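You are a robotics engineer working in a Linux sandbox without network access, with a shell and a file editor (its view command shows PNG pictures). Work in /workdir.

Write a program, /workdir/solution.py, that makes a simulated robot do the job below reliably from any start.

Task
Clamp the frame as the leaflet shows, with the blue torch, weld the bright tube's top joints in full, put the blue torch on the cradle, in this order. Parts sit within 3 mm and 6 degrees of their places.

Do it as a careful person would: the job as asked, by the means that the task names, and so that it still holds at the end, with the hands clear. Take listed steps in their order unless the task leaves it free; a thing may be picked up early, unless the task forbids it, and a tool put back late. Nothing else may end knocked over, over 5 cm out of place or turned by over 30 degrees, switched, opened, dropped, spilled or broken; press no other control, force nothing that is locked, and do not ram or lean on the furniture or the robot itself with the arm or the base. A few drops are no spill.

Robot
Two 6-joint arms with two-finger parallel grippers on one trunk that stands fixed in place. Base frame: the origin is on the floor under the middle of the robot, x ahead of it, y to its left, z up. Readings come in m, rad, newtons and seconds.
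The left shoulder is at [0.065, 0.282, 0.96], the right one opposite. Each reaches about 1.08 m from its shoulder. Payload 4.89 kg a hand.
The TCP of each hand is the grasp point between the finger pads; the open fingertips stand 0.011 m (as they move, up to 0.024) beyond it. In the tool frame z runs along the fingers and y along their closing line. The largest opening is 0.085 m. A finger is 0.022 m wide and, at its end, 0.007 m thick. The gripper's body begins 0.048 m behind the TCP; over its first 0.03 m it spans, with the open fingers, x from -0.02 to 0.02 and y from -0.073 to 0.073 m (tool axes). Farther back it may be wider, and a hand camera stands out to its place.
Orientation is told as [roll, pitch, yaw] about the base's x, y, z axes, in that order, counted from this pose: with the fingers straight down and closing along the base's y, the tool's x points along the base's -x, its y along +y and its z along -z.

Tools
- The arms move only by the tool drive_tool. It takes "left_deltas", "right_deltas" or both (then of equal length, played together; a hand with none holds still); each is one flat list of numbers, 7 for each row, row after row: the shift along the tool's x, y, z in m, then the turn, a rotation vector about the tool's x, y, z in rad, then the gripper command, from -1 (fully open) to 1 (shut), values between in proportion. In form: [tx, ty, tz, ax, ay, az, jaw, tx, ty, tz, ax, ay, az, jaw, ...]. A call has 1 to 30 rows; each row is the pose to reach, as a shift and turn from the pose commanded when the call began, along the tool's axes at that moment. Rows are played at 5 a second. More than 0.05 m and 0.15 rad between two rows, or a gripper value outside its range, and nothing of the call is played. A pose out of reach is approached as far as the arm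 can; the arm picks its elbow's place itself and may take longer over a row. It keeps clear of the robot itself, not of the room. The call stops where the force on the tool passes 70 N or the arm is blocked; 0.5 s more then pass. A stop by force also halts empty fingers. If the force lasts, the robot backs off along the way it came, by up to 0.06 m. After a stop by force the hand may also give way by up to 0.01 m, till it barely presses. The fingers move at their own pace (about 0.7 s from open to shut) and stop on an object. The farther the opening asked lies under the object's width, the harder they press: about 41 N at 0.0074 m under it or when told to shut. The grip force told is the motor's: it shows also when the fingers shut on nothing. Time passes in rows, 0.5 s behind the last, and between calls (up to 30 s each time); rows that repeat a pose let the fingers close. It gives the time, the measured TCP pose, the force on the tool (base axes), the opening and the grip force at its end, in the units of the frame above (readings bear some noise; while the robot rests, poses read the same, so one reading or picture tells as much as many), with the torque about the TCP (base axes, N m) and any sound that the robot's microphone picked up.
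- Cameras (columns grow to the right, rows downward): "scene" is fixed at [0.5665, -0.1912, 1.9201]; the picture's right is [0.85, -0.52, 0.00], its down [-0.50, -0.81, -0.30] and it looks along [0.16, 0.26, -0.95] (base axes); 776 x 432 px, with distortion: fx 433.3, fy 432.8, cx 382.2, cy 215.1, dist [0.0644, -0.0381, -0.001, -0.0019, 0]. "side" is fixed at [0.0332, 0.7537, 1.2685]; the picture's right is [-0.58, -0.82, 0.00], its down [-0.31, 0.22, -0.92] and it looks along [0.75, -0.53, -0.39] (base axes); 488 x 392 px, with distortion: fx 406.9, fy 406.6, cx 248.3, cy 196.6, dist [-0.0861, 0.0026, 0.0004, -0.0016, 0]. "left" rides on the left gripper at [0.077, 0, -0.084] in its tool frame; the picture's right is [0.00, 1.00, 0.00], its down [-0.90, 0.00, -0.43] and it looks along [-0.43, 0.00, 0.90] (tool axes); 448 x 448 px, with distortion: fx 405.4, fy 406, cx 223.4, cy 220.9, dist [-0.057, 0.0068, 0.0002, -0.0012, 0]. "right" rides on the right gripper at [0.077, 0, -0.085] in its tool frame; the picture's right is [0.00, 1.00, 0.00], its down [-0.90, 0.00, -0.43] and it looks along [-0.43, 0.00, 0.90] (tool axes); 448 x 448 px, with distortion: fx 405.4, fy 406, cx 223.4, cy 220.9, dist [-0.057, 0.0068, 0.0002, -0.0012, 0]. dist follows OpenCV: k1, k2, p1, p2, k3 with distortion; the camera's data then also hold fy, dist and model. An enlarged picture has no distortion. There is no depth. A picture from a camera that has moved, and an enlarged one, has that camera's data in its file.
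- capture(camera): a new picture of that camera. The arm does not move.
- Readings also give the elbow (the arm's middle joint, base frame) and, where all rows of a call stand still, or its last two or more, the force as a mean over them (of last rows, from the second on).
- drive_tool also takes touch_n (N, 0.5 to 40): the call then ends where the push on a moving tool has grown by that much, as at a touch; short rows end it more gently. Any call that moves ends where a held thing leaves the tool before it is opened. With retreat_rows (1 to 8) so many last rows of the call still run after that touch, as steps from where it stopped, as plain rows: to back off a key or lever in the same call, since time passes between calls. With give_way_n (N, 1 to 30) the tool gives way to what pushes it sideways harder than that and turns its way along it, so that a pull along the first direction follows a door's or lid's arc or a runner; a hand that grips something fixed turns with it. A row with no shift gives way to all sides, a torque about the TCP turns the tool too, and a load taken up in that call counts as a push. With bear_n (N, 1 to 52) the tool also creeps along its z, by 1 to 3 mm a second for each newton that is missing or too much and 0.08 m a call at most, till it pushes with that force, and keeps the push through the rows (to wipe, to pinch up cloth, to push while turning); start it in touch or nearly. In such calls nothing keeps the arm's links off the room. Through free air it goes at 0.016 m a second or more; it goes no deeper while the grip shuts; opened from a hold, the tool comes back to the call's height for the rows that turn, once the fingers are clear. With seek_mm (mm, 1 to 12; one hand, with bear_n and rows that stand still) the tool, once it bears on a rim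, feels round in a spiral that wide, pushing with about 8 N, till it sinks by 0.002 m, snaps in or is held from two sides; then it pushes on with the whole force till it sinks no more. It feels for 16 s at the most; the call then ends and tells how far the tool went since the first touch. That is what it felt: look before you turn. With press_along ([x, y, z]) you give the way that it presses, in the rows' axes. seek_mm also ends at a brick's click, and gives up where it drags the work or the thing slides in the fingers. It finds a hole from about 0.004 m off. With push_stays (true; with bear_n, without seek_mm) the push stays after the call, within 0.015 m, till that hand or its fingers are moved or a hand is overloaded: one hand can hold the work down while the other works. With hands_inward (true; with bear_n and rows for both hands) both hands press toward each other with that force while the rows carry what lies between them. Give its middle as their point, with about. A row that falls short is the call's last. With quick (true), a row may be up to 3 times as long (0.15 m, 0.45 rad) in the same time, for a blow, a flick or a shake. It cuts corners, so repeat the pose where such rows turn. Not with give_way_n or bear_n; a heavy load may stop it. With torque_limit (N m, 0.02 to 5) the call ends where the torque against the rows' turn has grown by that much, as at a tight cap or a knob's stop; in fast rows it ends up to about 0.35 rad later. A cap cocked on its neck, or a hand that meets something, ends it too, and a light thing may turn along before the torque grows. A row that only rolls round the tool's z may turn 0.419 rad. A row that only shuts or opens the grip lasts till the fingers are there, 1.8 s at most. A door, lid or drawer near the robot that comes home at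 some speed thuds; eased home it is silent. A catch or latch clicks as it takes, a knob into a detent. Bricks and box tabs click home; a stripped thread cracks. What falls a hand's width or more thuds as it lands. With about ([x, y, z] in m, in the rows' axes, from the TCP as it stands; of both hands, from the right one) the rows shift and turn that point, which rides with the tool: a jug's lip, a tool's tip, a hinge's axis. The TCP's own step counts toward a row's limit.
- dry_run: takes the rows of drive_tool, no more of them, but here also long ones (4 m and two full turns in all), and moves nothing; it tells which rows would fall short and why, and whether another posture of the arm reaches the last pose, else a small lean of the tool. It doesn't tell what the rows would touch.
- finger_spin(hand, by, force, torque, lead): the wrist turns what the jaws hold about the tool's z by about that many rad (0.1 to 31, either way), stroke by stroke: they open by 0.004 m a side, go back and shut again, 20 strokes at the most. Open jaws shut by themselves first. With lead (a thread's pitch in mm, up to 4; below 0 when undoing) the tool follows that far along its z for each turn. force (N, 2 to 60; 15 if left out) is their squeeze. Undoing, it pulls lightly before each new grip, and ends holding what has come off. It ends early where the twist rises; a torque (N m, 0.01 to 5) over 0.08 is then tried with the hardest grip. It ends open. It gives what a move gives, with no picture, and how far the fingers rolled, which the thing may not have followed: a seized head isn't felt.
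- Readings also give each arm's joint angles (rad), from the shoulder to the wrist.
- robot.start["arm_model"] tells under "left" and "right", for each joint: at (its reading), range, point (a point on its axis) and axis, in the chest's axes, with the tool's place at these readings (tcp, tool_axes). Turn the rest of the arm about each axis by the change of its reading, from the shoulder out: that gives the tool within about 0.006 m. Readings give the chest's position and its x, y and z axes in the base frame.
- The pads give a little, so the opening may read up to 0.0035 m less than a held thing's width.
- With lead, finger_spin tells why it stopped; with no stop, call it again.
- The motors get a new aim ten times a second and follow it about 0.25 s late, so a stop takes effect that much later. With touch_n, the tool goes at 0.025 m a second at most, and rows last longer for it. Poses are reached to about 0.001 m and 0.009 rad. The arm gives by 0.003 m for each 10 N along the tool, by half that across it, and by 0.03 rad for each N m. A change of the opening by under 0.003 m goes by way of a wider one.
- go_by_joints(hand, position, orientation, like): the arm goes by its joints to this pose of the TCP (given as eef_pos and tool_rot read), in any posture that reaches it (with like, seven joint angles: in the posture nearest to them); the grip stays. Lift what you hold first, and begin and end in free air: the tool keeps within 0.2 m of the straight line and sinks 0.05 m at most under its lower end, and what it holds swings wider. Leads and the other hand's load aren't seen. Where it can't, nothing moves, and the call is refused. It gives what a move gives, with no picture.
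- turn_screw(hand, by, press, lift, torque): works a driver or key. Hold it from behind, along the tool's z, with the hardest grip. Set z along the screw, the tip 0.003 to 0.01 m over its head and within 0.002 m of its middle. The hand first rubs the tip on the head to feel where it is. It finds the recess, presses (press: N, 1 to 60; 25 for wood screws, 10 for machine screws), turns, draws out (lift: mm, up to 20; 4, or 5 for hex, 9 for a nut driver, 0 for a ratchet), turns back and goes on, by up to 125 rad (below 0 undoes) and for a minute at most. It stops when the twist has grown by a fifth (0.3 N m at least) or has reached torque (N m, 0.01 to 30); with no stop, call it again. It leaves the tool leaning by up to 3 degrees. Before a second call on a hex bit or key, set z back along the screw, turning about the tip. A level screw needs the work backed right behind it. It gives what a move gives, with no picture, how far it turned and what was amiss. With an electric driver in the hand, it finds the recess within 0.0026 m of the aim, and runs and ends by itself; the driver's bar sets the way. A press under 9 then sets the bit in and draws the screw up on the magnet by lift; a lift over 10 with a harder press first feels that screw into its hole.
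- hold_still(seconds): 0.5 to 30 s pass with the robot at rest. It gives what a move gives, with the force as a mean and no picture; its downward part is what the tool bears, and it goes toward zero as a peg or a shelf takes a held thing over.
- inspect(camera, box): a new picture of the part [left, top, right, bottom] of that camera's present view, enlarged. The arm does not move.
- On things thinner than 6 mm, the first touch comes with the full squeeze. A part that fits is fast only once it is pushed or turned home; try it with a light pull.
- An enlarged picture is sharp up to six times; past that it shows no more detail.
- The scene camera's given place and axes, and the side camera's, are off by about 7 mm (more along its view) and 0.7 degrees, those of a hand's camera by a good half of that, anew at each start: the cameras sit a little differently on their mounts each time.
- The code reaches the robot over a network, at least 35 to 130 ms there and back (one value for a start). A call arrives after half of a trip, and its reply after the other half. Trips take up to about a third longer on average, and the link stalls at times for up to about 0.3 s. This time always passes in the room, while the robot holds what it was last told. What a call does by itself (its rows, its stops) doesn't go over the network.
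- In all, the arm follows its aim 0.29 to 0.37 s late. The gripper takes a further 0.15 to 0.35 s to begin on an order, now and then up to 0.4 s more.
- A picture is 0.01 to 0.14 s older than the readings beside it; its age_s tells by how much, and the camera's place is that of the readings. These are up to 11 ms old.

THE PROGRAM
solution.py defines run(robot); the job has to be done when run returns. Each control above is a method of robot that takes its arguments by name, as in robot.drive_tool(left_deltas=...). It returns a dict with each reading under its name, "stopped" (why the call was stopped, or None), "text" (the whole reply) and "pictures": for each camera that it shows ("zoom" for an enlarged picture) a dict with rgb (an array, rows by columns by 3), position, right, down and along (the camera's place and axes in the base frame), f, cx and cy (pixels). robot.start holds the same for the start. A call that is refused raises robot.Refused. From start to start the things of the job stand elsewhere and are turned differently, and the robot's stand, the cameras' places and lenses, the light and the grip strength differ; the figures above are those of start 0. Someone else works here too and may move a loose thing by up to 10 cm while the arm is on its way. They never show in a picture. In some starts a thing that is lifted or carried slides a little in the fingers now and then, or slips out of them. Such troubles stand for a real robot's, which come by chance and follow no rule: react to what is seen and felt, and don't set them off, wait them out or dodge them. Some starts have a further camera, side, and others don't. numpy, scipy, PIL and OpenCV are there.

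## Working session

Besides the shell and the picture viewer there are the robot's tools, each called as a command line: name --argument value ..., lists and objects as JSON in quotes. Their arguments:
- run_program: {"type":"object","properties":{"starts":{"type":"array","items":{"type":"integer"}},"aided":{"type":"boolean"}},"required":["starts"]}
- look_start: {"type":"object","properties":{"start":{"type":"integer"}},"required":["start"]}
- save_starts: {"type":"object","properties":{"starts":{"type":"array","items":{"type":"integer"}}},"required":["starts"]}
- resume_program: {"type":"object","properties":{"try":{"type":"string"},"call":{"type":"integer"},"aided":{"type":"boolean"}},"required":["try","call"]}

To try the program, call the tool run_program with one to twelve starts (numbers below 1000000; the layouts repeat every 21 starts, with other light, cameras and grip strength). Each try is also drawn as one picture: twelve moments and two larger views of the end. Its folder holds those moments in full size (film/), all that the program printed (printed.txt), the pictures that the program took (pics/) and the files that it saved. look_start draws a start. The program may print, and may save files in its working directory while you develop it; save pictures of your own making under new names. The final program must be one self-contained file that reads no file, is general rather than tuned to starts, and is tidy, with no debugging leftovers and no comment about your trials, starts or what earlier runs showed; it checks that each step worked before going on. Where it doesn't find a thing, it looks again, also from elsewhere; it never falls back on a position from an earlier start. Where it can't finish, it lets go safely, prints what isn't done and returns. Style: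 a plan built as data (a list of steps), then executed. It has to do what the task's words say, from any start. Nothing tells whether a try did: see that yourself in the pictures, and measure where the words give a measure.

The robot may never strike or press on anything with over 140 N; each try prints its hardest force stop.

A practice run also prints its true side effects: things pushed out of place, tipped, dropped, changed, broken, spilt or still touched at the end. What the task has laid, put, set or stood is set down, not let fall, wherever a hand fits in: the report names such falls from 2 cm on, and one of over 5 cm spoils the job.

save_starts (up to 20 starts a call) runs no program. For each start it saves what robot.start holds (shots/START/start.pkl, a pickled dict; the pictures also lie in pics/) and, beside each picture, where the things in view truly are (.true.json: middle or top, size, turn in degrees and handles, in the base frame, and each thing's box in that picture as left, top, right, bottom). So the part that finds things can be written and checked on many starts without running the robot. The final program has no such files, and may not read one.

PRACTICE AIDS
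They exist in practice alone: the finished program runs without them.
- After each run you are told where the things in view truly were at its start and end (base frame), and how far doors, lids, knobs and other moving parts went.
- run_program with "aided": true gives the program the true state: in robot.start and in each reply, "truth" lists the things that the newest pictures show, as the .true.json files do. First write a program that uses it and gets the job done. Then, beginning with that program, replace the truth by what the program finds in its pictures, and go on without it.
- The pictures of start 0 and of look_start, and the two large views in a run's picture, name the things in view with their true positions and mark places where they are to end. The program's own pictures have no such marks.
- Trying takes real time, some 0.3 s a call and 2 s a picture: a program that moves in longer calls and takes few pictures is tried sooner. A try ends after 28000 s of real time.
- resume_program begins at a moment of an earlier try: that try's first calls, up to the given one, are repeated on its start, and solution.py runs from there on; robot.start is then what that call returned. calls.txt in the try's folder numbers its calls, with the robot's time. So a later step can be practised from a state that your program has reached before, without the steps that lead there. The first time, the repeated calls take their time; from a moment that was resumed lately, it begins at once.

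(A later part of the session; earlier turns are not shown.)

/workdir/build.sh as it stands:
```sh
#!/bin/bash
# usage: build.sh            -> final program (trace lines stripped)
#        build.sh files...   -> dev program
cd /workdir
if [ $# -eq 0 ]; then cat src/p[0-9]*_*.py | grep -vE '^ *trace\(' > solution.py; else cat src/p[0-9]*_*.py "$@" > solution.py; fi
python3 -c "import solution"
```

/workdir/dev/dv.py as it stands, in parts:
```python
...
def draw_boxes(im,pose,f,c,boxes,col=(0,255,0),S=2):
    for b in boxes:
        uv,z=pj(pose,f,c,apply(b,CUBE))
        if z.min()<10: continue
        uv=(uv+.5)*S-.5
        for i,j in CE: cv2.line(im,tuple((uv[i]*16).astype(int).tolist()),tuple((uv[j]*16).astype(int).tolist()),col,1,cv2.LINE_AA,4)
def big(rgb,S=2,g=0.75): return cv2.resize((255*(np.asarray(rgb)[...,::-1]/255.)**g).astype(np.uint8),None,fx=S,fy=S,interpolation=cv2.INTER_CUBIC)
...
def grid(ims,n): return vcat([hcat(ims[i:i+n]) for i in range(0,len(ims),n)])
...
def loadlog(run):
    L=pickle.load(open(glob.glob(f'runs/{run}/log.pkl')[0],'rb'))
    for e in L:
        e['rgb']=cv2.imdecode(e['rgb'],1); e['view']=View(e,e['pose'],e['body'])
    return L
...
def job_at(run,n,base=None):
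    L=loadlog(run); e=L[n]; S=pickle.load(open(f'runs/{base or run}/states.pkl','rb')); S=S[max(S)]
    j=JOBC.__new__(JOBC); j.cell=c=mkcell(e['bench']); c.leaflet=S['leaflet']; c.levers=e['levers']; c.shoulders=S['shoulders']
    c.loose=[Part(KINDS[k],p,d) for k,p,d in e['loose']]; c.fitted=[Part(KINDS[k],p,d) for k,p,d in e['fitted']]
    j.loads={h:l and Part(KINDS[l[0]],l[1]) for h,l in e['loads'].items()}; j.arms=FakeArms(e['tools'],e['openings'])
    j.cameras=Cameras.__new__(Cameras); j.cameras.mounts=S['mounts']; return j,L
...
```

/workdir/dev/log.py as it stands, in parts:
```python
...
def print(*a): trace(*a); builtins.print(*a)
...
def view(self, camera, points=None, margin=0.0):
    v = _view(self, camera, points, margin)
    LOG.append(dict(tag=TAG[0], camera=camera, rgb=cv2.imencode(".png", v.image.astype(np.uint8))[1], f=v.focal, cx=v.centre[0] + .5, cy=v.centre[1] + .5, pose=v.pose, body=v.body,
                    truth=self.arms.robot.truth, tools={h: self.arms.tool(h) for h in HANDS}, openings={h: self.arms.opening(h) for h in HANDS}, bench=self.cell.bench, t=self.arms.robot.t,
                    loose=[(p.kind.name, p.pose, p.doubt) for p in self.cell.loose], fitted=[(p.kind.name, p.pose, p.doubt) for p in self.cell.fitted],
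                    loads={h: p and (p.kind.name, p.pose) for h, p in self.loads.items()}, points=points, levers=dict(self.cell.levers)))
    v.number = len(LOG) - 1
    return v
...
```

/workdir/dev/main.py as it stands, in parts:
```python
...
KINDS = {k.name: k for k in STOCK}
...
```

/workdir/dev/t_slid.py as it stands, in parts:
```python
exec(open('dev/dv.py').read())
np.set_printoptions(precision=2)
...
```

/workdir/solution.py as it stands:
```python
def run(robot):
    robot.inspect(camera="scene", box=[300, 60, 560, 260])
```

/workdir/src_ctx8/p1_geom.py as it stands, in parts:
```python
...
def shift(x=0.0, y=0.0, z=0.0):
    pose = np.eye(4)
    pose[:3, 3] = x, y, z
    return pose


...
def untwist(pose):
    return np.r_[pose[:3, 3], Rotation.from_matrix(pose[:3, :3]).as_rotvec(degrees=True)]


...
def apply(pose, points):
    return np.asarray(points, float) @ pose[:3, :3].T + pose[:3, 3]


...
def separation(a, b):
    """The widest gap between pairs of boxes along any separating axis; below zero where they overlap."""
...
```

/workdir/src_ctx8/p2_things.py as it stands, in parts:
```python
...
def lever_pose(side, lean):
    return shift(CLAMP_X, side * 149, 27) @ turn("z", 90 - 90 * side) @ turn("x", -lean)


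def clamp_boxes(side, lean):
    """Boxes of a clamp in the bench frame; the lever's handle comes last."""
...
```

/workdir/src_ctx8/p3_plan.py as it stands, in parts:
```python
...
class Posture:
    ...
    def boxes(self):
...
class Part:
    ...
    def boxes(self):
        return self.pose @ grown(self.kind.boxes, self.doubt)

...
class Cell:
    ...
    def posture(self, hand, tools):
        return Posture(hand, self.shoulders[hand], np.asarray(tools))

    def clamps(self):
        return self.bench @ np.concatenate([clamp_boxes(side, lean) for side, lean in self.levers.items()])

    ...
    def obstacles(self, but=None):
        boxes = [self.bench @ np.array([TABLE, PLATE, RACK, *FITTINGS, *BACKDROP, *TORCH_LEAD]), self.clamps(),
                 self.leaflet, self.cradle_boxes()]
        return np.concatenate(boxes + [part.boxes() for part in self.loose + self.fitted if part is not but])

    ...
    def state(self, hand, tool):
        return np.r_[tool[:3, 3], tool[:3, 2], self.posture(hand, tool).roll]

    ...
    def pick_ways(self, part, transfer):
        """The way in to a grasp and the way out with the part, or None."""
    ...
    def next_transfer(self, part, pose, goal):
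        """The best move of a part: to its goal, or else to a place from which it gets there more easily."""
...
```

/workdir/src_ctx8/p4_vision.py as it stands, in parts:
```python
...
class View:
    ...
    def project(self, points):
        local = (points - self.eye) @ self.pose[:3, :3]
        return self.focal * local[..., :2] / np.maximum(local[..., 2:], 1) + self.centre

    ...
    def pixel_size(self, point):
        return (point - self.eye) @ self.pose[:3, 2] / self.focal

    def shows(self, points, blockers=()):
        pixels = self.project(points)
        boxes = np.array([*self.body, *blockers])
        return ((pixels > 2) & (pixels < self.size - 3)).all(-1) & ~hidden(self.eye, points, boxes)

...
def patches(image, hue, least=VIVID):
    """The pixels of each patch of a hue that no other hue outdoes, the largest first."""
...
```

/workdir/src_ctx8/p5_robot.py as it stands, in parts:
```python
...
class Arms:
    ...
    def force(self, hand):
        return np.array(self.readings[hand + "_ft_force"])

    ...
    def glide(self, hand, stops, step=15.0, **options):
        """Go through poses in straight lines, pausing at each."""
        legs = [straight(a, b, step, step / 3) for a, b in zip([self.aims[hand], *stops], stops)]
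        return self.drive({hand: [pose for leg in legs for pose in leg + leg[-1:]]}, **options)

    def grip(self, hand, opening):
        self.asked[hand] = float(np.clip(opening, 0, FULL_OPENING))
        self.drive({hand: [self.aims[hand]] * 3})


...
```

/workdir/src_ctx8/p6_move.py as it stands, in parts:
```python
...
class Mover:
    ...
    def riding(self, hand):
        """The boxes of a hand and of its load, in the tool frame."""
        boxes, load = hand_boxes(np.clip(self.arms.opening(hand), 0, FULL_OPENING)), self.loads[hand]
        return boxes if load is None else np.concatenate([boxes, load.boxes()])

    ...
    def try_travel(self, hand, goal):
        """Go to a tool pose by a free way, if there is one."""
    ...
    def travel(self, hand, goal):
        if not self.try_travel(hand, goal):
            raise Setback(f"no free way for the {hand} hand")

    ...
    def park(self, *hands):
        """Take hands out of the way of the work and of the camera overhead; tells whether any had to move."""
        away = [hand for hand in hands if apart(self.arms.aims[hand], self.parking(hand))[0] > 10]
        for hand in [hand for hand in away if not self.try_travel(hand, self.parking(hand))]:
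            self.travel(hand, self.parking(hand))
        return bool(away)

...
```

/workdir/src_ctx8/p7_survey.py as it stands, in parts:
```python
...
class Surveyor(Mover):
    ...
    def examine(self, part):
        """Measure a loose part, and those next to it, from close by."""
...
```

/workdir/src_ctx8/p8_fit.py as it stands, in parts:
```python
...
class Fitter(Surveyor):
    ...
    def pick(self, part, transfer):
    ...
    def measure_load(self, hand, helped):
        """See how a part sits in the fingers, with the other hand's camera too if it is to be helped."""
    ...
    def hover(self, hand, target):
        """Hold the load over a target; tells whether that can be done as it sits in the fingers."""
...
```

resume_program --try "026_start20" --call 223

```text
start 20: the program ran to its end; ended at 528 s after 1 calls; force stops 0; side effects: none; picture: runs/029_start20/film.png
truly, at the start (base frame, m): yellow nest middle [0.7, 0.143, 0.754], turned -75.0 degrees; yellow nest middle [1.019, -0.099, 0.756], turned -5.0 degrees; yellow nest middle [0.749, -0.292, 0.756], turned -153.0 degrees; yellow nest middle [0.837, -0.322, 0.756], turned 48.0 degrees; dark beam middle [0.721, 0.305, 0.752], turned -81.0 degrees; dark beam middle [0.938, 0.188, 0.752], turned 28.0 degrees; bright tube middle [0.874, 0.302, 0.752], turned 163.0 degrees; blue torch middle [0.925, -0.409, 0.806], turned -90.0 degrees; cradle top [0.925, -0.42, 0.813], turned -90.0 degrees; left fixture clamp lever middle [0.817, 0.163, 0.833], turned to 60.0 degrees (shut 0.0, open 60.0); left fixture clamp arm middle [0.817, 0.068, 0.861], turned to 80.0 degrees (shut -2.0, open 82.0); right fixture clamp lever middle [0.817, -0.263, 0.833], turned to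 60.0 degrees (shut 0.0, open 60.0); right fixture clamp arm middle [0.817, -0.168, 0.861], turned to 80.0 degrees (shut -2.0, open 82.0); blue torch trigger middle [0.925, -0.39, 0.853], slid to -0.0 (shut 0.0, open 0.005)
truly, at the end (base frame, m): yellow nest middle [0.7, 0.143, 0.754], turned -75.0 degrees; yellow nest middle [0.767, -0.125, 0.776], turned -89.0 degrees; yellow nest middle [0.926, 0.028, 0.788], turned 91.0 degrees; yellow nest middle [0.922, -0.125, 0.776], turned 90.0 degrees; dark beam middle [0.721, 0.305, 0.752], turned -81.0 degrees; dark beam middle [0.938, 0.188, 0.752], turned 28.0 degrees; bright tube middle [0.874, 0.302, 0.752], turned 163.0 degrees; blue torch middle [0.925, -0.409, 0.806], turned -90.0 degrees; cradle top [0.925, -0.42, 0.813], turned -90.0 degrees; left fixture clamp lever middle [0.817, 0.162, 0.835], turned to 57.9 degrees (shut 0.0, open 60.0); left fixture clamp arm middle [0.817, 0.065, 0.86], turned to 74.6 degrees (shut -2.0, open 82.0); right fixture clamp arm middle [0.817, -0.168, 0.861], turned to 80.0 degrees (shut -2.0, open 82.0); leaflet middle [1.221, 0.151, 0.873], turned -78.0 degrees; right fixture clamp lever middle [0.817, -0.263, 0.833], turned to 60.0 degrees (shut 0.0, open 60.0)
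truly, parts that move: left fixture clamp lever turns from 0 (shut) to 60 (open) degrees: 60 at the start, 57.9 to 60 on the way, 57.9 at the end; left fixture clamp arm turns from -2 (shut) to 82 (open) degrees: 80 at the start, 74.6 to 80 on the way, 74.6 at the end; right fixture clamp lever turns from 0 (shut) to 60 (open) degrees: 60 at the start, 60 to 60 on the way, 60 at the end; right fixture clamp arm turns from -2 (shut) to 82 (open) degrees: 80 at the start, 80 to 80 on the way, 80 at the end; blue torch trigger slides from 0 (shut) to 5 (open) mm: -0 at the start, -0 to -0 on the way, -0 at the end; orange welder switch turns from 0 (shut) to 90 (open) degrees: 90 at the start, 90 to 90 on the way, 90 at the end; orange welder dial turns from -120 (shut) to 120 (open) degrees: -0 at the start, -0 to -0 on the way, -0 at the end
```

```bash
cd /workdir && cat > dev/t_x.py <<'E'
exec(open('dev/dv.py').read())
L=loadlog('026_start20')
leans=np.arange(40,70,0.1)
for n,e in enumerate(L):
    if n<12: continue
    v=e['view']; swing=np.array([apply(e['bench']@lever_pose(1,l),LEVER_HANDLE) for l in leans])
    if not v.shows(apply(e['bench']@clamp_boxes(1,62)[-1],CORNERS)).all(): continue
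    sc=v.pixel_size(swing.mean(0))
    for px in patches(v.image,RED)[:3]:
        m=norm(v.project(swing)-px.mean(0),axis=1)*sc
        if m.min()<7 and len(px)*sc**2>120: print(n,e['camera'],e['t'],e['tag'][:24],round(leans[m.argmin()],1),round(m.min(),1))
E
timeout 300 python3 dev/t_x.py; grep -v "off aim\|unmoved" runs/026_start20/trace.txt | cut -c1-170 | sed -n 8,70p
```

```text
14 scene 60.9 find the fixture 60.0 0.3
18 scene 60.9 seat the far left nest 59.8 0.1
25 scene 141.3 seat the far left nest 59.8 0.1
35 scene 224.7 seat the far right nest 59.8 0.1
42 scene 275.3 seat the far right nest 59.8 0.1
52 scene 343.5 seat the near left nest 59.8 0.1
61 scene 410.7 seat the near right nest 59.8 0.1
68 scene 462.3 seat the near right nest 59.8 0.1
78 scene 518.9 lay the right beam in it 59.7 0.1
   nest [-144.58  194.89  -11.  ] 0.79 0.74 0.95
   nest [ -96.41 -241.69  -11.  ] 0.75 0.74 0.85
   nest [  -7.59 -273.3   -11.  ] 0.74 0.77 0.89
   tube [ 28.72 351.06 -19.5 ] 0.81 0.87 339
   beam [ 93.65 237.91 -19.5 ] 0.83 0.9 486
   beam [-124.28  354.94  -19.5 ] 0.83 0.93 519
   beam [ 93.65 237.91 -19.5 ] 0.83 0.9 486
   examine nest 0.88 1093 [ 0.37 -0.39  0.67 -1.62 -2.09  0.71] [ -94.4  -245.36  -20.81]
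  transfer right stage 2.6 36.2 52.2 [   5.99    0.     26.94 -179.32   -0.     15.69]
  grip 38.0 [-0.5  0.  -0.2] [0.02, 0.0, -0.01] [-0.35  0.38  0.27 -0.02 -0.22 -0.01]
  load 1 0.75 542 [-0.29  0.97  3.44  3.95 -0.28 -0.28] [0.22 0.06 0.28 0.43 0.32 0.19]
  above [ 0.02 -0.1   0.2 ] [-1.34  0.61 15.61] [-0.1  0.2 -1. ]
  lowered True [ 0.12 -0.04 -0.26] [-0.64 -0.59 -1.39] [-0.2 -0.1  1.3] [0.03, 0.05, 0.0]
   examine nest 0.77 1261 [ 1.75  1.6   1.77  0.19 -0.32 -0.16] [-12.33  -1.24  11.39]
  transfer left final 2.0 36.2 52.2 [ -0.51   0.    29.89 179.32   0.    15.69]
  grip 36.2 [-0.1  0.9  0.1] [0.03, 0.01, -0.04] [ 0.71 -1.36  0.81  0.35 -0.15 -0.07]
  load 2 0.78 824 [-0.74 -0.65 -1.04 -1.83 -0.02  0.01] [0.07 0.05 0.08 0.26 0.23 0.16]
  above [-0.05 -0.   -0.14] [ 0.07 -0.55 15.94] [-0.9 -0.4 -1.5]
  lowered True [-0.22 -0.06  0.3 ] [0.27 0.45 0.74] [-0.4 -0.9  0.2] [-0.05, -0.01, 0.01]
  check 0.81 968 [ 0.26 -0.05 -0.27  0.12  0.06  0.07]
== 2 seat the far right nest   call 81 view 33 t 208 real 442
   examine nest 0.9 1176 [-0.29 -1.58  0.28 -4.43  0.16 -0.4 ] [ -10.78 -270.24  -21.  ]
  transfer right stage 0.4 36.2 52.2 [   5.99    0.     26.94   -0.   -170.     -0.  ]
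  grip 36.0 [-0.1  0.3 -0.1] [0.01, -0.01, 0.01] [-0.27  0.3  -0.53 -0.14  0.09 -0.07]
  load 1 0.93 597 [ 0.23 -0.47  0.51 -0.51 -0.99  0.09] [0.15 0.05 0.2  0.35 0.54 0.19]
  above [ 0.01  0.02 -0.13] [-0.15 -0.69 16.32] [-0.1 -0.4 -1.7]
  lowered True [ 0.01  0.02 -0.13] [-0.35 -0.39  0.22] [0.  1.2 0.1] [0.0, 0.0, -0.01]
   examine nest 0.76 1261 [-0.26  0.06  0.04  0.08 -0.11  0.2 ] [ -50.28 -360.13  -20.74]
  transfer right final 1.1 36.2 52.2 [ -0.51   0.    29.89 179.32   0.    15.69]
  grip 36.1 [ 0.2 -0.2  0.4] [0.01, 0.04, 0.02] [ 0.12  0.66  0.06 -0.03  0.15 -0.2 ]
  load 2 0.79 845 [-0.78 -0.01  0.12  0.31 -0.23  0.06] [0.06 0.05 0.08 0.25 0.22 0.16]
  above [-0.19 -0.19 -0.22] [ 0.35  0.24 15.87] [-0.7  0.2 -1.6]
  lowered True [ 0.03 -0.08 -0.29] [ 0.05  0.24 -0.03] [-0.7  0.4  0.9] [-0.04, -0.02, -0.01]
  check 0.81 981 [-0.31  0.52  0.32  0.07  0.01  0.05]
== 3 seat the near left nest   call 132 view 50 t 326 real 639
   examine nest 0.87 1127 [ 0.45 -2.41 -1.02 -2.45 -0.81  0.58] [-141.32  191.14  -21.19]
  transfer left final 3.0 36.2 45.2 [  3.    0.   36.2   0.  180.    0. ]
  grip 36.2 [0.1 0.7 0.2] [0.01, 0.0, 0.0] [ 0.33 -0.5  -0.04  0.03 -0.11  0.17]
  load 2 0.7 1053 [ 0.33 -0.32 -0.57 -0.57 -0.96 -0.25] [0.09 0.04 0.13 0.31 0.39 0.14]
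  above [ 0.11 -0.24  0.2 ] [-0.71 -0.77 16.09] [ 0.4  1.  -1.5]
  lowered True [ 0.12  0.67 -0.27] [ 0.59 -0.47  0.79] [-0.3 -0.2  1.1] [-0.01, 0.04, 0.01]
  check 0.86 623 [ 0.23 -0.17 -1.21  0.12  0.11 -0.04]
== 4 seat the near right nest   call 164 view 59 t 403 real 767
   examine nest 0.9 1091 [ 0.51 -0.04  0.64 -0.44 -0.51 -0.27] [174.16 -46.43 -20.94]
  transfer right stage 7.3 5.0 15.0 [   7.83  -15.6    36.51   -0.   -160.     -0.  ]
  grip 5.4 [ 0.   0.7 -0.5] [-0.02, 0.04, 0.0] [-1.02  0.06  0.01  0.15 -0.04  0.04]
  load 1 0.85 387 [ 1.06 -0.27 -0.69  0.28  0.27  0.21] [0.21 0.1  0.38 0.36 0.68 0.28]
  above [ 0.11  0.01 -0.15] [-0.81 -1.53 16.2 ] [ 0.5 -1.2 -1.1]
  lowered True [ 0.01 -0.17 -0.11] [-1.01  0.47  0.1 ] [ 0.1  0.1 -0.2] [-0.03, 0.0, -0.02]
   examine nest 0.87 1026 [ 0.11  0.71  0.29 -0.04 -0.28  0.05] [-14.34  -0.01  11.44]
  transfer right final 0.9 36.2 52.2 [  3.    0.   33.2 180.    0.    0. ]
  grip 35.7 [ 1.4  0.6 -0.5] [0.0, 0.04, -0.01] [-0.09 -0.83 -0.46 -0.05  0.09  0.15]
  load 2 0.81 821 [ 0.22 -0.56  0.43 -1.49 -0.12  0.03] [0.06 0.05 0.07 0.25 0.2  0.15]
  above [ 0.05 -0.01  0.17] [-0.83  0.55 16.89] [ 0.4  0.5 -1.6]
  lowered True [ 0.17  0.11 -0.34] [0.47 0.05 0.39] [ 0.7 -0.2  0.9] [-0.01, 0.06, 0.02]
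  check 0.81 1013 [ 0.1   0.    0.09  0.04  0.05 -0.02]
== 5 lay the right beam in its nests   call 214 view 76 t 508 real 949
   examine beam 0.86 902 [-0.02 -0.76 -0.02 -0.01 -0.02 -0.03] [ 93.99 237.22 -19.53]
  transfer left stage 0.4 25.0 41.0 [ -3.15   0.    17.85 179.32   0.    15.69]
  grip 24.9 [ 1.7 -0.4  1. ] [-0.06, 0.08, 0.01] [-0.61  0.07  0.31  0.09 -0.04 -0.09]
  load 1 0.89 200 [-2.25 -0.29 -5.71 -0.11 -4.68  0.19] [3.88 0.16 1.52 0.67 1.42 0.23]
lay the right beam in its nests: the beam cannot be put in its place as it is held
lay the right beam in its nests: no place to put the beam down
```

resume_program --try "026_start20" --call 220

```text
start 20: the program ran to its end; ended at 524 s after 1 calls; force stops 0; side effects: none; picture: runs/030_start20/film.png
truly, at the start (base frame, m): yellow nest middle [0.7, 0.143, 0.754], turned -75.0 degrees; yellow nest middle [1.019, -0.099, 0.756], turned -5.0 degrees; yellow nest middle [0.749, -0.292, 0.756], turned -153.0 degrees; yellow nest middle [0.837, -0.322, 0.756], turned 48.0 degrees; dark beam middle [0.721, 0.305, 0.752], turned -81.0 degrees; dark beam middle [0.938, 0.188, 0.752], turned 28.0 degrees; bright tube middle [0.874, 0.302, 0.752], turned 163.0 degrees; blue torch middle [0.925, -0.409, 0.806], turned -90.0 degrees; cradle top [0.925, -0.42, 0.813], turned -90.0 degrees; left fixture clamp lever middle [0.817, 0.163, 0.833], turned to 60.0 degrees (shut 0.0, open 60.0); left fixture clamp arm middle [0.817, 0.068, 0.861], turned to 80.0 degrees (shut -2.0, open 82.0); right fixture clamp lever middle [0.817, -0.263, 0.833], turned to 60.0 degrees (shut 0.0, open 60.0); right fixture clamp arm middle [0.817, -0.168, 0.861], turned to 80.0 degrees (shut -2.0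, open 82.0); blue torch trigger middle [0.925, -0.39, 0.853], slid to -0.0 (shut 0.0, open 0.005)
truly, at the end (base frame, m): yellow nest middle [0.7, 0.143, 0.754], turned -75.0 degrees; yellow nest middle [0.767, -0.125, 0.776], turned -89.0 degrees; yellow nest middle [0.926, 0.028, 0.788], turned 91.0 degrees; yellow nest middle [0.922, -0.125, 0.776], turned 90.0 degrees; dark beam middle [0.721, 0.305, 0.752], turned -81.0 degrees; dark beam middle [0.938, 0.188, 0.752], turned 28.0 degrees; bright tube middle [0.874, 0.302, 0.752], turned 163.0 degrees; blue torch middle [0.925, -0.409, 0.806], turned -90.0 degrees; cradle top [0.925, -0.42, 0.813], turned -90.0 degrees; left fixture clamp lever middle [0.817, 0.162, 0.835], turned to 57.9 degrees (shut 0.0, open 60.0); left fixture clamp arm middle [0.817, 0.065, 0.86], turned to 74.6 degrees (shut -2.0, open 82.0); leaflet middle [1.221, 0.151, 0.873], turned -78.0 degrees; right fixture clamp arm middle [0.817, -0.168, 0.861], turned to 80.0 degrees (shut -2.0, open 82.0)
truly, parts that move: left fixture clamp lever turns from 0 (shut) to 60 (open) degrees: 60 at the start, 57.9 to 60 on the way, 57.9 at the end; left fixture clamp arm turns from -2 (shut) to 82 (open) degrees: 80 at the start, 74.6 to 80 on the way, 74.6 at the end; right fixture clamp lever turns from 0 (shut) to 60 (open) degrees: 60 at the start, 60 to 60 on the way, 60 at the end; right fixture clamp arm turns from -2 (shut) to 82 (open) degrees: 80 at the start, 80 to 80 on the way, 80 at the end; blue torch trigger slides from 0 (shut) to 5 (open) mm: -0 at the start, -0 to -0 on the way, -0 at the end; orange welder switch turns from 0 (shut) to 90 (open) degrees: 90 at the start, 90 to 90 on the way, 90 at the end; orange welder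 dial turns from -120 (shut) to 120 (open) degrees: -0 at the start, -0 to -0 on the way, -0 at the end
```

```bash
cd /workdir && cat > dev/t_x.py <<'E'
exec(open('dev/dv.py').read())
np.set_printoptions(precision=0)
j,L=job_at('026_start20',78); c=j.cell; B=inv(c.bench); cl=c.clamps()
for n in (79,80):
    j.arms.tracks=[]; j.arms.asked['left']=L[n]['openings']['left']; j.try_travel('left',L[n]['tools']['left']); print('to',n,j.arms.asked)
    for h,tr in j.arms.tracks:
        for T in tr:
            bx=np.concatenate([T@j.riding('left'),c.posture('left',T).boxes()])
            d=np.array([[separation(a[None],b[None])[0] for b in cl] for a in bx]); i=np.unravel_index(d.argmin(),d.shape)
            print(c.state('left',T)*(1,1,1,100,100,100,1)-np.r_[c.bench[:3,3],0,0,0,0],round(d.min()),i[0],i[1], round(float(c.posture('left',T).stretch)))
        print('-')
E
timeout 300 python3 dev/t_x.py
```

```text
to 79 {'left': 42.7, 'right': 41.4}
[-411.  580.  267.    1.   -2. -100.   42.] 374 6 0 416
[-377.  558.  257.    2.   -3. -100.   41.] 364 6 0 426
[-343.  536.  246.    3.   -5. -100.   40.] 339 11 6 439
[-309.  515.  235.    4.   -6. -100.   39.] 314 11 6 454
[-275.  493.  225.    5.   -8. -100.   38.] 290 11 6 471
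[-241.  471.  214.    6.  -10.  -99.   37.] 266 11 6 490
[-207.  450.  203.    7.  -11.  -99.   36.] 237 0 6 512
[-173.  428.  193.    8.  -13.  -99.   35.] 200 0 6 535
[-139.  406.  182.    9.  -14.  -99.   35.] 161 0 6 559
[-105.  385.  171.   10.  -16.  -98.   34.] 122 0 6 585
[-71. 363. 161.  11. -17. -98.  33.] 93 2 6 613
[-37. 341. 150.  11. -19. -98.  32.] 69 2 6 641
[ -3. 319. 139.  12. -21. -97.  31.] 47 2 6 671
[ 31. 298. 129.  13. -22. -97.  30.] 36 2 6 701
[ 31. 298. 129.  13. -22. -97.  30.] 36 2 6 701
-
to 80 {'left': 42.7, 'right': 41.4}
[ 31. 285. 129.  13. -17. -98.  22.] 34 2 6 705
[ 31. 272. 128.  14. -12. -98.  14.] 39 0 6 710
[ 31. 259. 128.  14.  -7. -99.   5.] 44 0 6 716
[ 32. 247. 128.  14.  -2. -99.  -3.] 44 2 5 722
[ 32. 234. 128.  14.   3. -99. -11.] 45 2 5 729
[ 32. 221. 128.  14.   8. -99. -19.] 41 3 6 737
[ 32. 208. 127.  14.  13. -98. -27.] 38 3 6 745
[ 32. 195. 127.  14.  17. -98. -36.] 35 3 6 754
[ 32. 183. 127.  13.  22. -97. -44.] 36 1 5 763
[ 32. 183. 127.  13.  22. -97. -44.] 36 1 5 763
-
```

```bash
cd /workdir && cat > dev/t_x.py <<'E'
exec(open('dev/dv.py').read())
np.set_printoptions(precision=0)
j,L=job_at('026_start20',81); c=j.cell; B=inv(c.bench); cl=c.clamps()
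part=min((p for p in c.loose if p.kind is BEAM),key=lambda p:norm(p.centre-L[81]['tools']['left'][:3,3]))
t=c.next_transfer(part,part.pose,c.bench@shift(0,-75,18.5)); print(t.hand,t.final,untwist(t.grasp),untwist(B@t.target))
wi,wo=c.pick_ways(part,t); c.loose.remove(part); j.loads['left']=Part(BEAM,inv(t.grasp)); j.arms.asked['left']=25; j.arms.aims['left']=t.source@t.grasp
j.arms.glide('left',wo[:1],4); j.arms.glide('left',wo[1:]); print(j.hover('left',t.target))
for h,tr in j.arms.tracks:
    for T in tr:
        bx=np.concatenate([T@j.riding('left'),c.posture('left',T).boxes()])
        d=np.array([[separation(a[None],b[None])[0] for b in cl] for a in bx]); i=np.unravel_index(d.argmin(),d.shape)
        print(h,c.state('left',T)*(1,1,1,100,100,100,1)-np.r_[c.bench[:3,3],0,0,0,0],round(d.min()),i[0],i[1], round(float(c.posture('left',T).stretch)))
    print('-')
print(c.state('left',L[82]['tools']['left'])-np.r_[c.bench[:3,3],0,0,0,0])
e=L[82]; print(untwist(inv(e['tools']['left']@e['loads']['left'][1])@t.target))
E
timeout 300 python3 dev/t_x.py
```

```text
left False [ -3.   0.  18. 179.   0.  16.] [-14.   0.  12.   0.   0.  -0.]
True
left [ 91. 236.   2.  15.   8. -98. 144.] 28 15 0 768
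left [ 91. 236.   6.  15.   8. -98. 144.] 28 15 0 768
left [ 91. 236.   9.  15.   8. -98. 144.] 28 15 0 769
left [ 91. 236.  13.  15.   8. -98. 144.] 28 15 0 769
left [ 91. 236.  16.  15.   8. -98. 144.] 28 15 0 769
left [ 91. 236.  16.  15.   8. -98. 144.] 28 15 0 769
-
left [ 91. 236.  28.  15.   8. -98. 144.] 28 15 0 770
left [ 91. 236.  39.  15.   8. -98. 144.] 21 15 5 771
left [ 91. 236.  50.  15.   8. -98. 144.] 19 15 5 772
left [ 91. 236.  61.  15.   8. -98. 144.] 19 15 5 773
left [ 91. 236.  61.  15.   8. -98. 144.] 19 15 5 773
-
left [ 91. 236.  92.  15.   8. -98. 144.] 19 15 5 777
left [ 90. 236. 122.  15.   8. -98. 144.] 25 15 5 783
left [ 90. 236. 152.  15.   8. -98. 144.] 48 15 5 789
left [ 90. 236. 182.  15.   8. -98. 144.] 52 15 4 796
left [ 90. 236. 212.  15.   8. -98. 144.] 65 15 4 805
left [ 90. 236. 212.  15.   8. -98. 144.] 65 15 4 805
left [ 90. 236. 212.  15.   8. -98. 144.] 65 15 4 805
left [ 79. 213. 212.  16.   7. -99. 145.] 59 15 3 801
left [ 69. 189. 212.  16.   7. -99. 147.] 59 15 3 798
left [ 58. 165. 212.  16.   6. -99. 148.] 59 15 3 796
left [ 47. 142. 212.  16.   5. -99. 149.] 59 15 3 794
left [ 37. 118. 212.  16.   4. -99. 150.] 59 15 3 792
left [ 37. 118. 212.  16.   4. -99. 150.] 59 15 3 792
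left [ 37. 118. 212.  16.   4. -99. 150.] 59 15 3 792
left [ 26.  94. 212.  17.   3. -99. 151.] 62 15 3 792
left [ 15.  71. 212.  17.   2. -99. 153.] 66 15 3 791
left [  4.  47. 212.  17.   2. -99. 154.] 69 15 3 792
left [ -6.  24. 212.  17.   1. -99. 155.] 73 15 3 793
left [-17.  -0. 212.  17.   0. -98. 156.] 84 2 3 795
left [-17.  -0. 212.  17.   0. -98. 156.] 84 2 3 795
left [-17.  -0. 212.  17.   0. -98. 156.] 84 2 3 795
left [-17.  -0. 182.  17.   0. -98. 156.] 67 3 11 786
left [-17.  -0. 152.  17.   0. -98. 156.] 60 4 4 778
left [-17.  -0. 122.  17.   0. -98. 156.] 46 5 11 772
left [-17.  -0.  92.  17.   0. -98. 156.] 34 8 10 766
left [-17.  -0.  62.  17.   0. -98. 156.] 20 8 11 762
left [-17.  -0.  62.  17.   0. -98. 156.] 20 8 11 762
-
[-16.  -1.  62.   0.  -0.  -1. 157.]
[ -1.   1. -32.   0.   0.   0.]
```

View /workdir/runs/026_start20/film/11_555s.png

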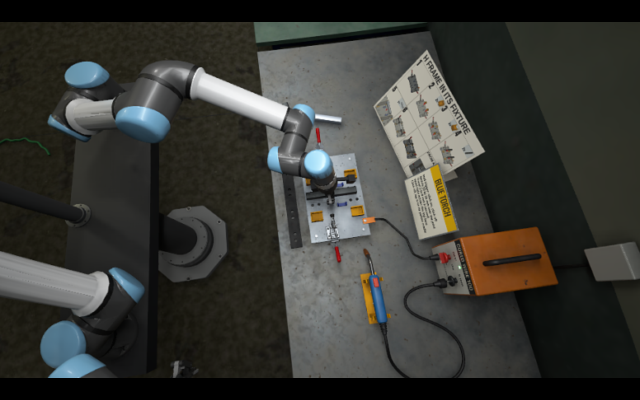

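```bash
cd /workdir && python3 - <<'E'
import pickle,base64
L=pickle.load(open('runs/026_start20/log.pkl','rb')); S=pickle.load(open('runs/026_start20/states.pkl','rb'))[5]
D=dict(S=S,tools=[L[n]['tools']['left'] for n in range(66,83)],ns=list(range(66,83)))
open('dev/exp.py','w').write('''
D=pickle.loads(base64.b64decode(%r))
def experiment(job):
    S=D["S"]; c=job.cell; c.bench,c.leaflet,c.cradle=S["bench"],S["leaflet"],S["cradle"]; c.loose=[Part(KINDS[k],p,d) for k,p,d in S["loose"]]
    def lever(tag):
        job.view("scene",c.bench[None,:3,3]+np.array([[0,100,0],[0,250,100],[0,-250,100]]),60)
        print(tag,[(t["name"],{k:v for k,v in t.items() if k not in ("name","centre","box","size","handles")}) for t in job.arms.robot.truth if "left fixture" in t["name"]])
    job.park(*HANDS); job.arms.grip("left",42.7); lever("parked")
    for n in (79,80,81):
        if n==81: job.arms.grip("left",41)
        job.travel("left",D["tools"][D["ns"].index(n)]); print(n,job.arms.force("left")); lever(n)
    part=min((p for p in c.loose if p.kind is BEAM),key=lambda p:norm(p.centre-job.arms.aims["left"][:3,3]))
    job.examine(part); lever("examined")
    t=c.next_transfer(part,part.pose,c.bench@shift(0,-75,18.5)); job.pick(part,t); lever("picked")
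    job.hover(t.hand,t.target); lever("hover"); job.measure_load(t.hand,True); lever("measured")
    job.park(*HANDS); lever("parked")
'''%base64.b64encode(pickle.dumps(D)).decode())
E
./build.sh dev/log.py dev/main.py dev/exp.py
```

```text
(no output)
```

run_program --starts '[20]' --aided true

```text
start 20: the program ran to its end; ended at 75 s after 33 calls; force stops 0; side effects: h side1 is still touched; picture: runs/031_start20/film.png
truly, at the start (base frame, m): yellow nest middle [0.7, 0.143, 0.754], turned -75.0 degrees; yellow nest middle [1.019, -0.099, 0.756], turned -5.0 degrees; yellow nest middle [0.749, -0.292, 0.756], turned -153.0 degrees; yellow nest middle [0.837, -0.322, 0.756], turned 48.0 degrees; dark beam middle [0.721, 0.305, 0.752], turned -81.0 degrees; dark beam middle [0.938, 0.188, 0.752], turned 28.0 degrees; bright tube middle [0.874, 0.302, 0.752], turned 163.0 degrees; blue torch middle [0.925, -0.409, 0.806], turned -90.0 degrees; cradle top [0.925, -0.42, 0.813], turned -90.0 degrees; left fixture clamp lever middle [0.817, 0.163, 0.833], turned to 60.0 degrees (shut 0.0, open 60.0); left fixture clamp arm middle [0.817, 0.068, 0.861], turned to 80.0 degrees (shut -2.0, open 82.0); right fixture clamp lever middle [0.817, -0.263, 0.833], turned to 60.0 degrees (shut 0.0, open 60.0); right fixture clamp arm middle [0.817, -0.168, 0.861], turned to 80.0 degrees (shut -2.0, open 82.0); blue torch trigger middle [0.925, -0.39, 0.853], slid to -0.0 (shut 0.0, open 0.005)
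truly, at the end (base frame, m): yellow nest middle [0.7, 0.143, 0.754], turned -75.0 degrees; yellow nest middle [1.019, -0.099, 0.756], turned -5.0 degrees; yellow nest middle [0.749, -0.292, 0.756], turned -153.0 degrees; yellow nest middle [0.837, -0.322, 0.756], turned 48.0 degrees; dark beam middle [0.721, 0.305, 0.752], turned -81.0 degrees; dark beam middle [0.828, -0.049, 0.822], turned 0.0 degrees; bright tube middle [0.874, 0.302, 0.752], turned 163.0 degrees; blue torch middle [0.925, -0.409, 0.806], turned -90.0 degrees; cradle top [0.925, -0.42, 0.813], turned -90.0 degrees; left fixture clamp arm middle [0.817, 0.068, 0.861], turned to 80.0 degrees (shut -2.0, open 82.0); right fixture clamp arm middle [0.817, -0.168, 0.861], turned to 80.0 degrees (shut -2.0, open 82.0); left fixture clamp lever middle [0.817, 0.163, 0.833], turned to 60.0 degrees (shut 0.0, open 60.0); right fixture clamp lever middle [0.817, -0.263, 0.833], turned to 60.0 degrees (shut 0.0, open 60.0); blue torch trigger middle [0.925, -0.39, 0.853], slid to -0.0 (shut 0.0, open 0.005); leaflet middle [1.221, 0.151, 0.873], turned -78.0 degrees; orange welder switch middle [1.158, -0.344, 0.88], turned to 90.0 degrees (shut 0.0, open 90.0)
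truly, parts that move: left fixture clamp lever turns from 0 (shut) to 60 (open) degrees: 60 at the start, 60 to 60 on the way, 60 at the end; left fixture clamp arm turns from -2 (shut) to 82 (open) degrees: 80 at the start, 80 to 80 on the way, 80 at the end; right fixture clamp lever turns from 0 (shut) to 60 (open) degrees: 60 at the start, 60 to 60 on the way, 60 at the end; right fixture clamp arm turns from -2 (shut) to 82 (open) degrees: 80 at the start, 80 to 80 on the way, 80 at the end; blue torch trigger slides from 0 (shut) to 5 (open) mm: -0 at the start, -0 to -0 on the way, -0 at the end; orange welder switch turns from 0 (shut) to 90 (open) degrees: 90 at the start, 90 to 90 on the way, 90 at the end; orange welder dial turns from -120 (shut) to 120 (open) degrees: -0 at the start, -0 to -0 on the way, -0 at the end
parked []
79 [ 0.3  0.3 -0.5]
79 [('left fixture clamp lever', {'moves': 'turns', 'axis': [-1.0, 0.0, 0.0], 'pivot': [0.817, 0.099, 0.799], 'now': 60.0, 'shut_open': [0.0, 60.0]}), ('left fixture clamp arm', {'moves': 'turns', 'axis': [-1.0, 0.0, 0.0], 'pivot': [0.817, 0.077, 0.825], 'now': 80.0, 'shut_open': [-2.0, 82.0]})]
80 [ 0.6  0.6 -1.1]
80 [('left fixture clamp lever', {'moves': 'turns', 'axis': [-1.0, 0.0, 0.0], 'pivot': [0.817, 0.099, 0.799], 'now': 60.0, 'shut_open': [0.0, 60.0]}), ('left fixture clamp arm', {'moves': 'turns', 'axis': [-1.0, 0.0, 0.0], 'pivot': [0.817, 0.077, 0.825], 'now': 80.0, 'shut_open': [-2.0, 82.0]})]
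81 [ 0.3 -0.2  0.3]
81 [('left fixture clamp lever', {'moves': 'turns', 'axis': [-1.0, 0.0, 0.0], 'pivot': [0.817, 0.099, 0.799], 'now': 60.0, 'shut_open': [0.0, 60.0]}), ('left fixture clamp arm', {'moves': 'turns', 'axis': [-1.0, 0.0, 0.0], 'pivot': [0.817, 0.077, 0.825], 'now': 80.0, 'shut_open': [-2.0, 82.0]})]
examined [('left fixture clamp arm', {'moves': 'turns', 'axis': [-1.0, 0.0, 0.0], 'pivot': [0.817, 0.077, 0.825], 'now': 80.0, 'shut_open': [-2.0, 82.0]}), ('left fixture clamp lever', {'moves': 'turns', 'axis': [-1.0, 0.0, 0.0], 'pivot': [0.817, 0.099, 0.799], 'now': 60.0, 'shut_open': [0.0, 60.0]})]
picked [('left fixture clamp lever', {'moves': 'turns', 'axis': [-1.0, 0.0, 0.0], 'pivot': [0.817, 0.099, 0.799], 'now': 60.0, 'shut_open': [0.0, 60.0]}), ('left fixture clamp arm', {'moves': 'turns', 'axis': [-1.0, 0.0, 0.0], 'pivot': [0.817, 0.077, 0.825], 'now': 80.0, 'shut_open': [-2.0, 82.0]})]
hover [('left fixture clamp arm', {'moves': 'turns', 'axis': [-1.0, 0.0, 0.0], 'pivot': [0.817, 0.077, 0.825], 'now': 80.0, 'shut_open': [-2.0, 82.0]}), ('left fixture clamp lever', {'moves': 'turns', 'axis': [-1.0, 0.0, 0.0], 'pivot': [0.817, 0.099, 0.799], 'now': 60.0, 'shut_open': [0.0, 60.0]})]
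measured [('left fixture clamp arm', {'moves': 'turns', 'axis': [-1.0, 0.0, 0.0], 'pivot': [0.817, 0.077, 0.825], 'now': 80.0, 'shut_open': [-2.0, 82.0]}), ('left fixture clamp lever', {'moves': 'turns', 'axis': [-1.0, 0.0, 0.0], 'pivot': [0.817, 0.099, 0.799], 'now': 60.0, 'shut_open': [0.0, 60.0]})]
rked")
    ~~~~~~~~^^^^^^^^
  File "solution.py", line 1503, in park
    self.travel(hand, self.parking(hand))
    ~~~~~~~~~~~^^^^^^^^^^^^^^^^^^^^^^^^^^
  File "solution.py", line 1494, in travel
    raise Setback(f"no free way for the {hand} hand")
<run_path>.Setback: no free way for the left hand
```

```bash
cd /workdir && for s in 10 19; do grep -v "off aim\|unmoved" runs/026_start$s/trace.txt | cut -c1-170 | tail -22; done; cat > dev/t_x.py <<'E'
exec(open('dev/dv.py').read())
ims=[]
for s in (10,19):
    j,L=job_at(f'026_start{s}',-1); c=j.cell
    for n in (-2,-1):
        e=L[n]; im=big(e['rgb'],1.5); draw_boxes(im,e['pose'],e['f'],(e['cx']-.5,e['cy']-.5),c.obstacles()[1:],S=1.5); ims.append(im)
cv2.imwrite('m1.png',grid(ims,2))
E
timeout 300 python3 dev/t_x.py
```

```text
   examine nest 0.78 767 [-0.12 -0.48 -0.03 -0.61  0.11  0.1 ] [-135.77  162.16  -20.78]
   examine nest 0.84 1141 [-1.15  1.35 -1.34  1.22  0.16 -0.21] [ 17.68 289.82 -20.97]
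  transfer left final 4.9 36.2 52.2 [   7.55    0.     35.8  -179.32   -0.     15.69]
  grip 36.5 [0.  0.1 0. ] [-0.04, 0.03, -0.01] [-0.2  -0.64 -0.66 -0.19  0.08 -0.06]
  load 2 0.77 834 [ 1.13 -0.91  2.86 -4.11 -1.07  0.46] [0.07 0.05 0.08 0.26 0.24 0.16]
  above [0.06 0.04 0.09] [-1.69  0.89 16.2 ] [ 0.6  0.6 -1.8]
  lowered True [-0.28 -0.19 -0.08] [-0.19  0.39 -0.3 ] [-0.6  0.5 -0.9] [0.01, -0.04, 0.01]
  check 0.84 1039 [ 0.1   0.51  0.54 -0.06 -0.24  0.04]
== 4 seat the near right nest   call 194 view 73 t 536 real 1014
   examine nest 0.78 984 [ 0.02  0.46 -0.2   0.42 -0.01 -0.12] [-135.52  162.14  -21.22]
seat the near right nest: no hand can take a nest
   examine nest 0.74 984 [ 0.   -0.03  0.11  0.12 -0.18 -0.16] [-135.48  162.14  -21.11]
seat the near right nest: no hand can take a nest
   examine nest 0.76 984 [ 0.01 -0.15 -0.11  0.09 -0.01  0.11] [-135.66  162.13  -21.11]
seat the near right nest: no hand can take a nest
   examine nest 0.77 984 [-0.03  0.17  0.11 -0.18  0.12  0.01] [-135.47  162.16  -21.12]
seat the near right nest: no hand can take a nest
   examine nest 0.76 984 [-0.12  0.35 -0.33  0.22 -0.    0.08] [-135.38  162.28  -21.6 ]
seat the near right nest: no hand can take a nest
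   examine nest 0.78 984 [ 0.04 -0.49  0.31 -0.16 -0.09 -0.1 ] [-135.59  162.24  -21.07]
seat the near right nest: no hand can take a nest
NOT DONE
  lowered True [-0.27  0.21  0.21] [ 0.03 -0.71 -0.07] [ 0.  -0.2  0.2] [-0.03, -0.01, -0.01]
   examine nest 0.85 1222 [-0.2  -0.82  0.64 -0.08  0.14  0.51] [ 99.72 240.03 -20.44]
  transfer left final 0.5 36.2 52.2 [   6.51    0.     29.89   -0.   -170.     -0.  ]
  grip 35.7 [-0.3  1.3  0.4] [0.01, -0.02, -0.01] [ 0.52 -0.51  0.82 -0.05 -0.08 -0.12]
  load 2 0.78 879 [-1.47 -0.13  2.07 -0.23  1.48 -0.07] [0.06 0.05 0.07 0.23 0.24 0.16]
  above [-0.24  0.04 -0.  ] [ 1.01  0.66 15.89] [ 0.2 -0.7 -1.5]
  lowered True [ 0.04 -0.08 -0.02] [ 0.21 -0.24  0.09] [ 0.3  0.4 -0.4] [-0.02, -0.03, 0.02]
  check 0.83 1045 [ 0.14 -0.39 -0.05  0.13 -0.18 -0.02]
== 4 seat the near right nest   call 137 view 52 t 342 real 662
   examine nest 0.85 1072 [-0.07  1.01  0.19  1.9   1.58  0.16] [173.2   -3.06 -21.51]
seat the near right nest: no hand can take a nest
   examine nest 0.81 1072 [-0.06  0.27  0.07  0.09  0.04 -0.14] [173.43  -3.21 -21.44]
seat the near right nest: no hand can take a nest
   examine nest 0.79 1055 [-0.09 -0.08  0.   -0.06 -0.04  0.06] [173.44  -3.09 -21.44]
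seat the near right nest: no hand can take a nest
   examine nest 0.85 1072 [ 0.24 -0.32  0.43 -0.01 -0.01  0.05] [173.05  -3.02 -21.01]
seat the near right nest: no hand can take a nest
   examine nest 0.87 1072 [ 0.01  0.15 -0.21  0.02 -0.03 -0.05] [173.15  -3.13 -21.21]
seat the near right nest: no hand can take a nest
   examine nest 0.79 1055 [ 0.1   0.13  0.07 -0.07  0.04  0.  ] [173.15  -3.3  -21.15]
seat the near right nest: no hand can take a nest
NOT DONE
```

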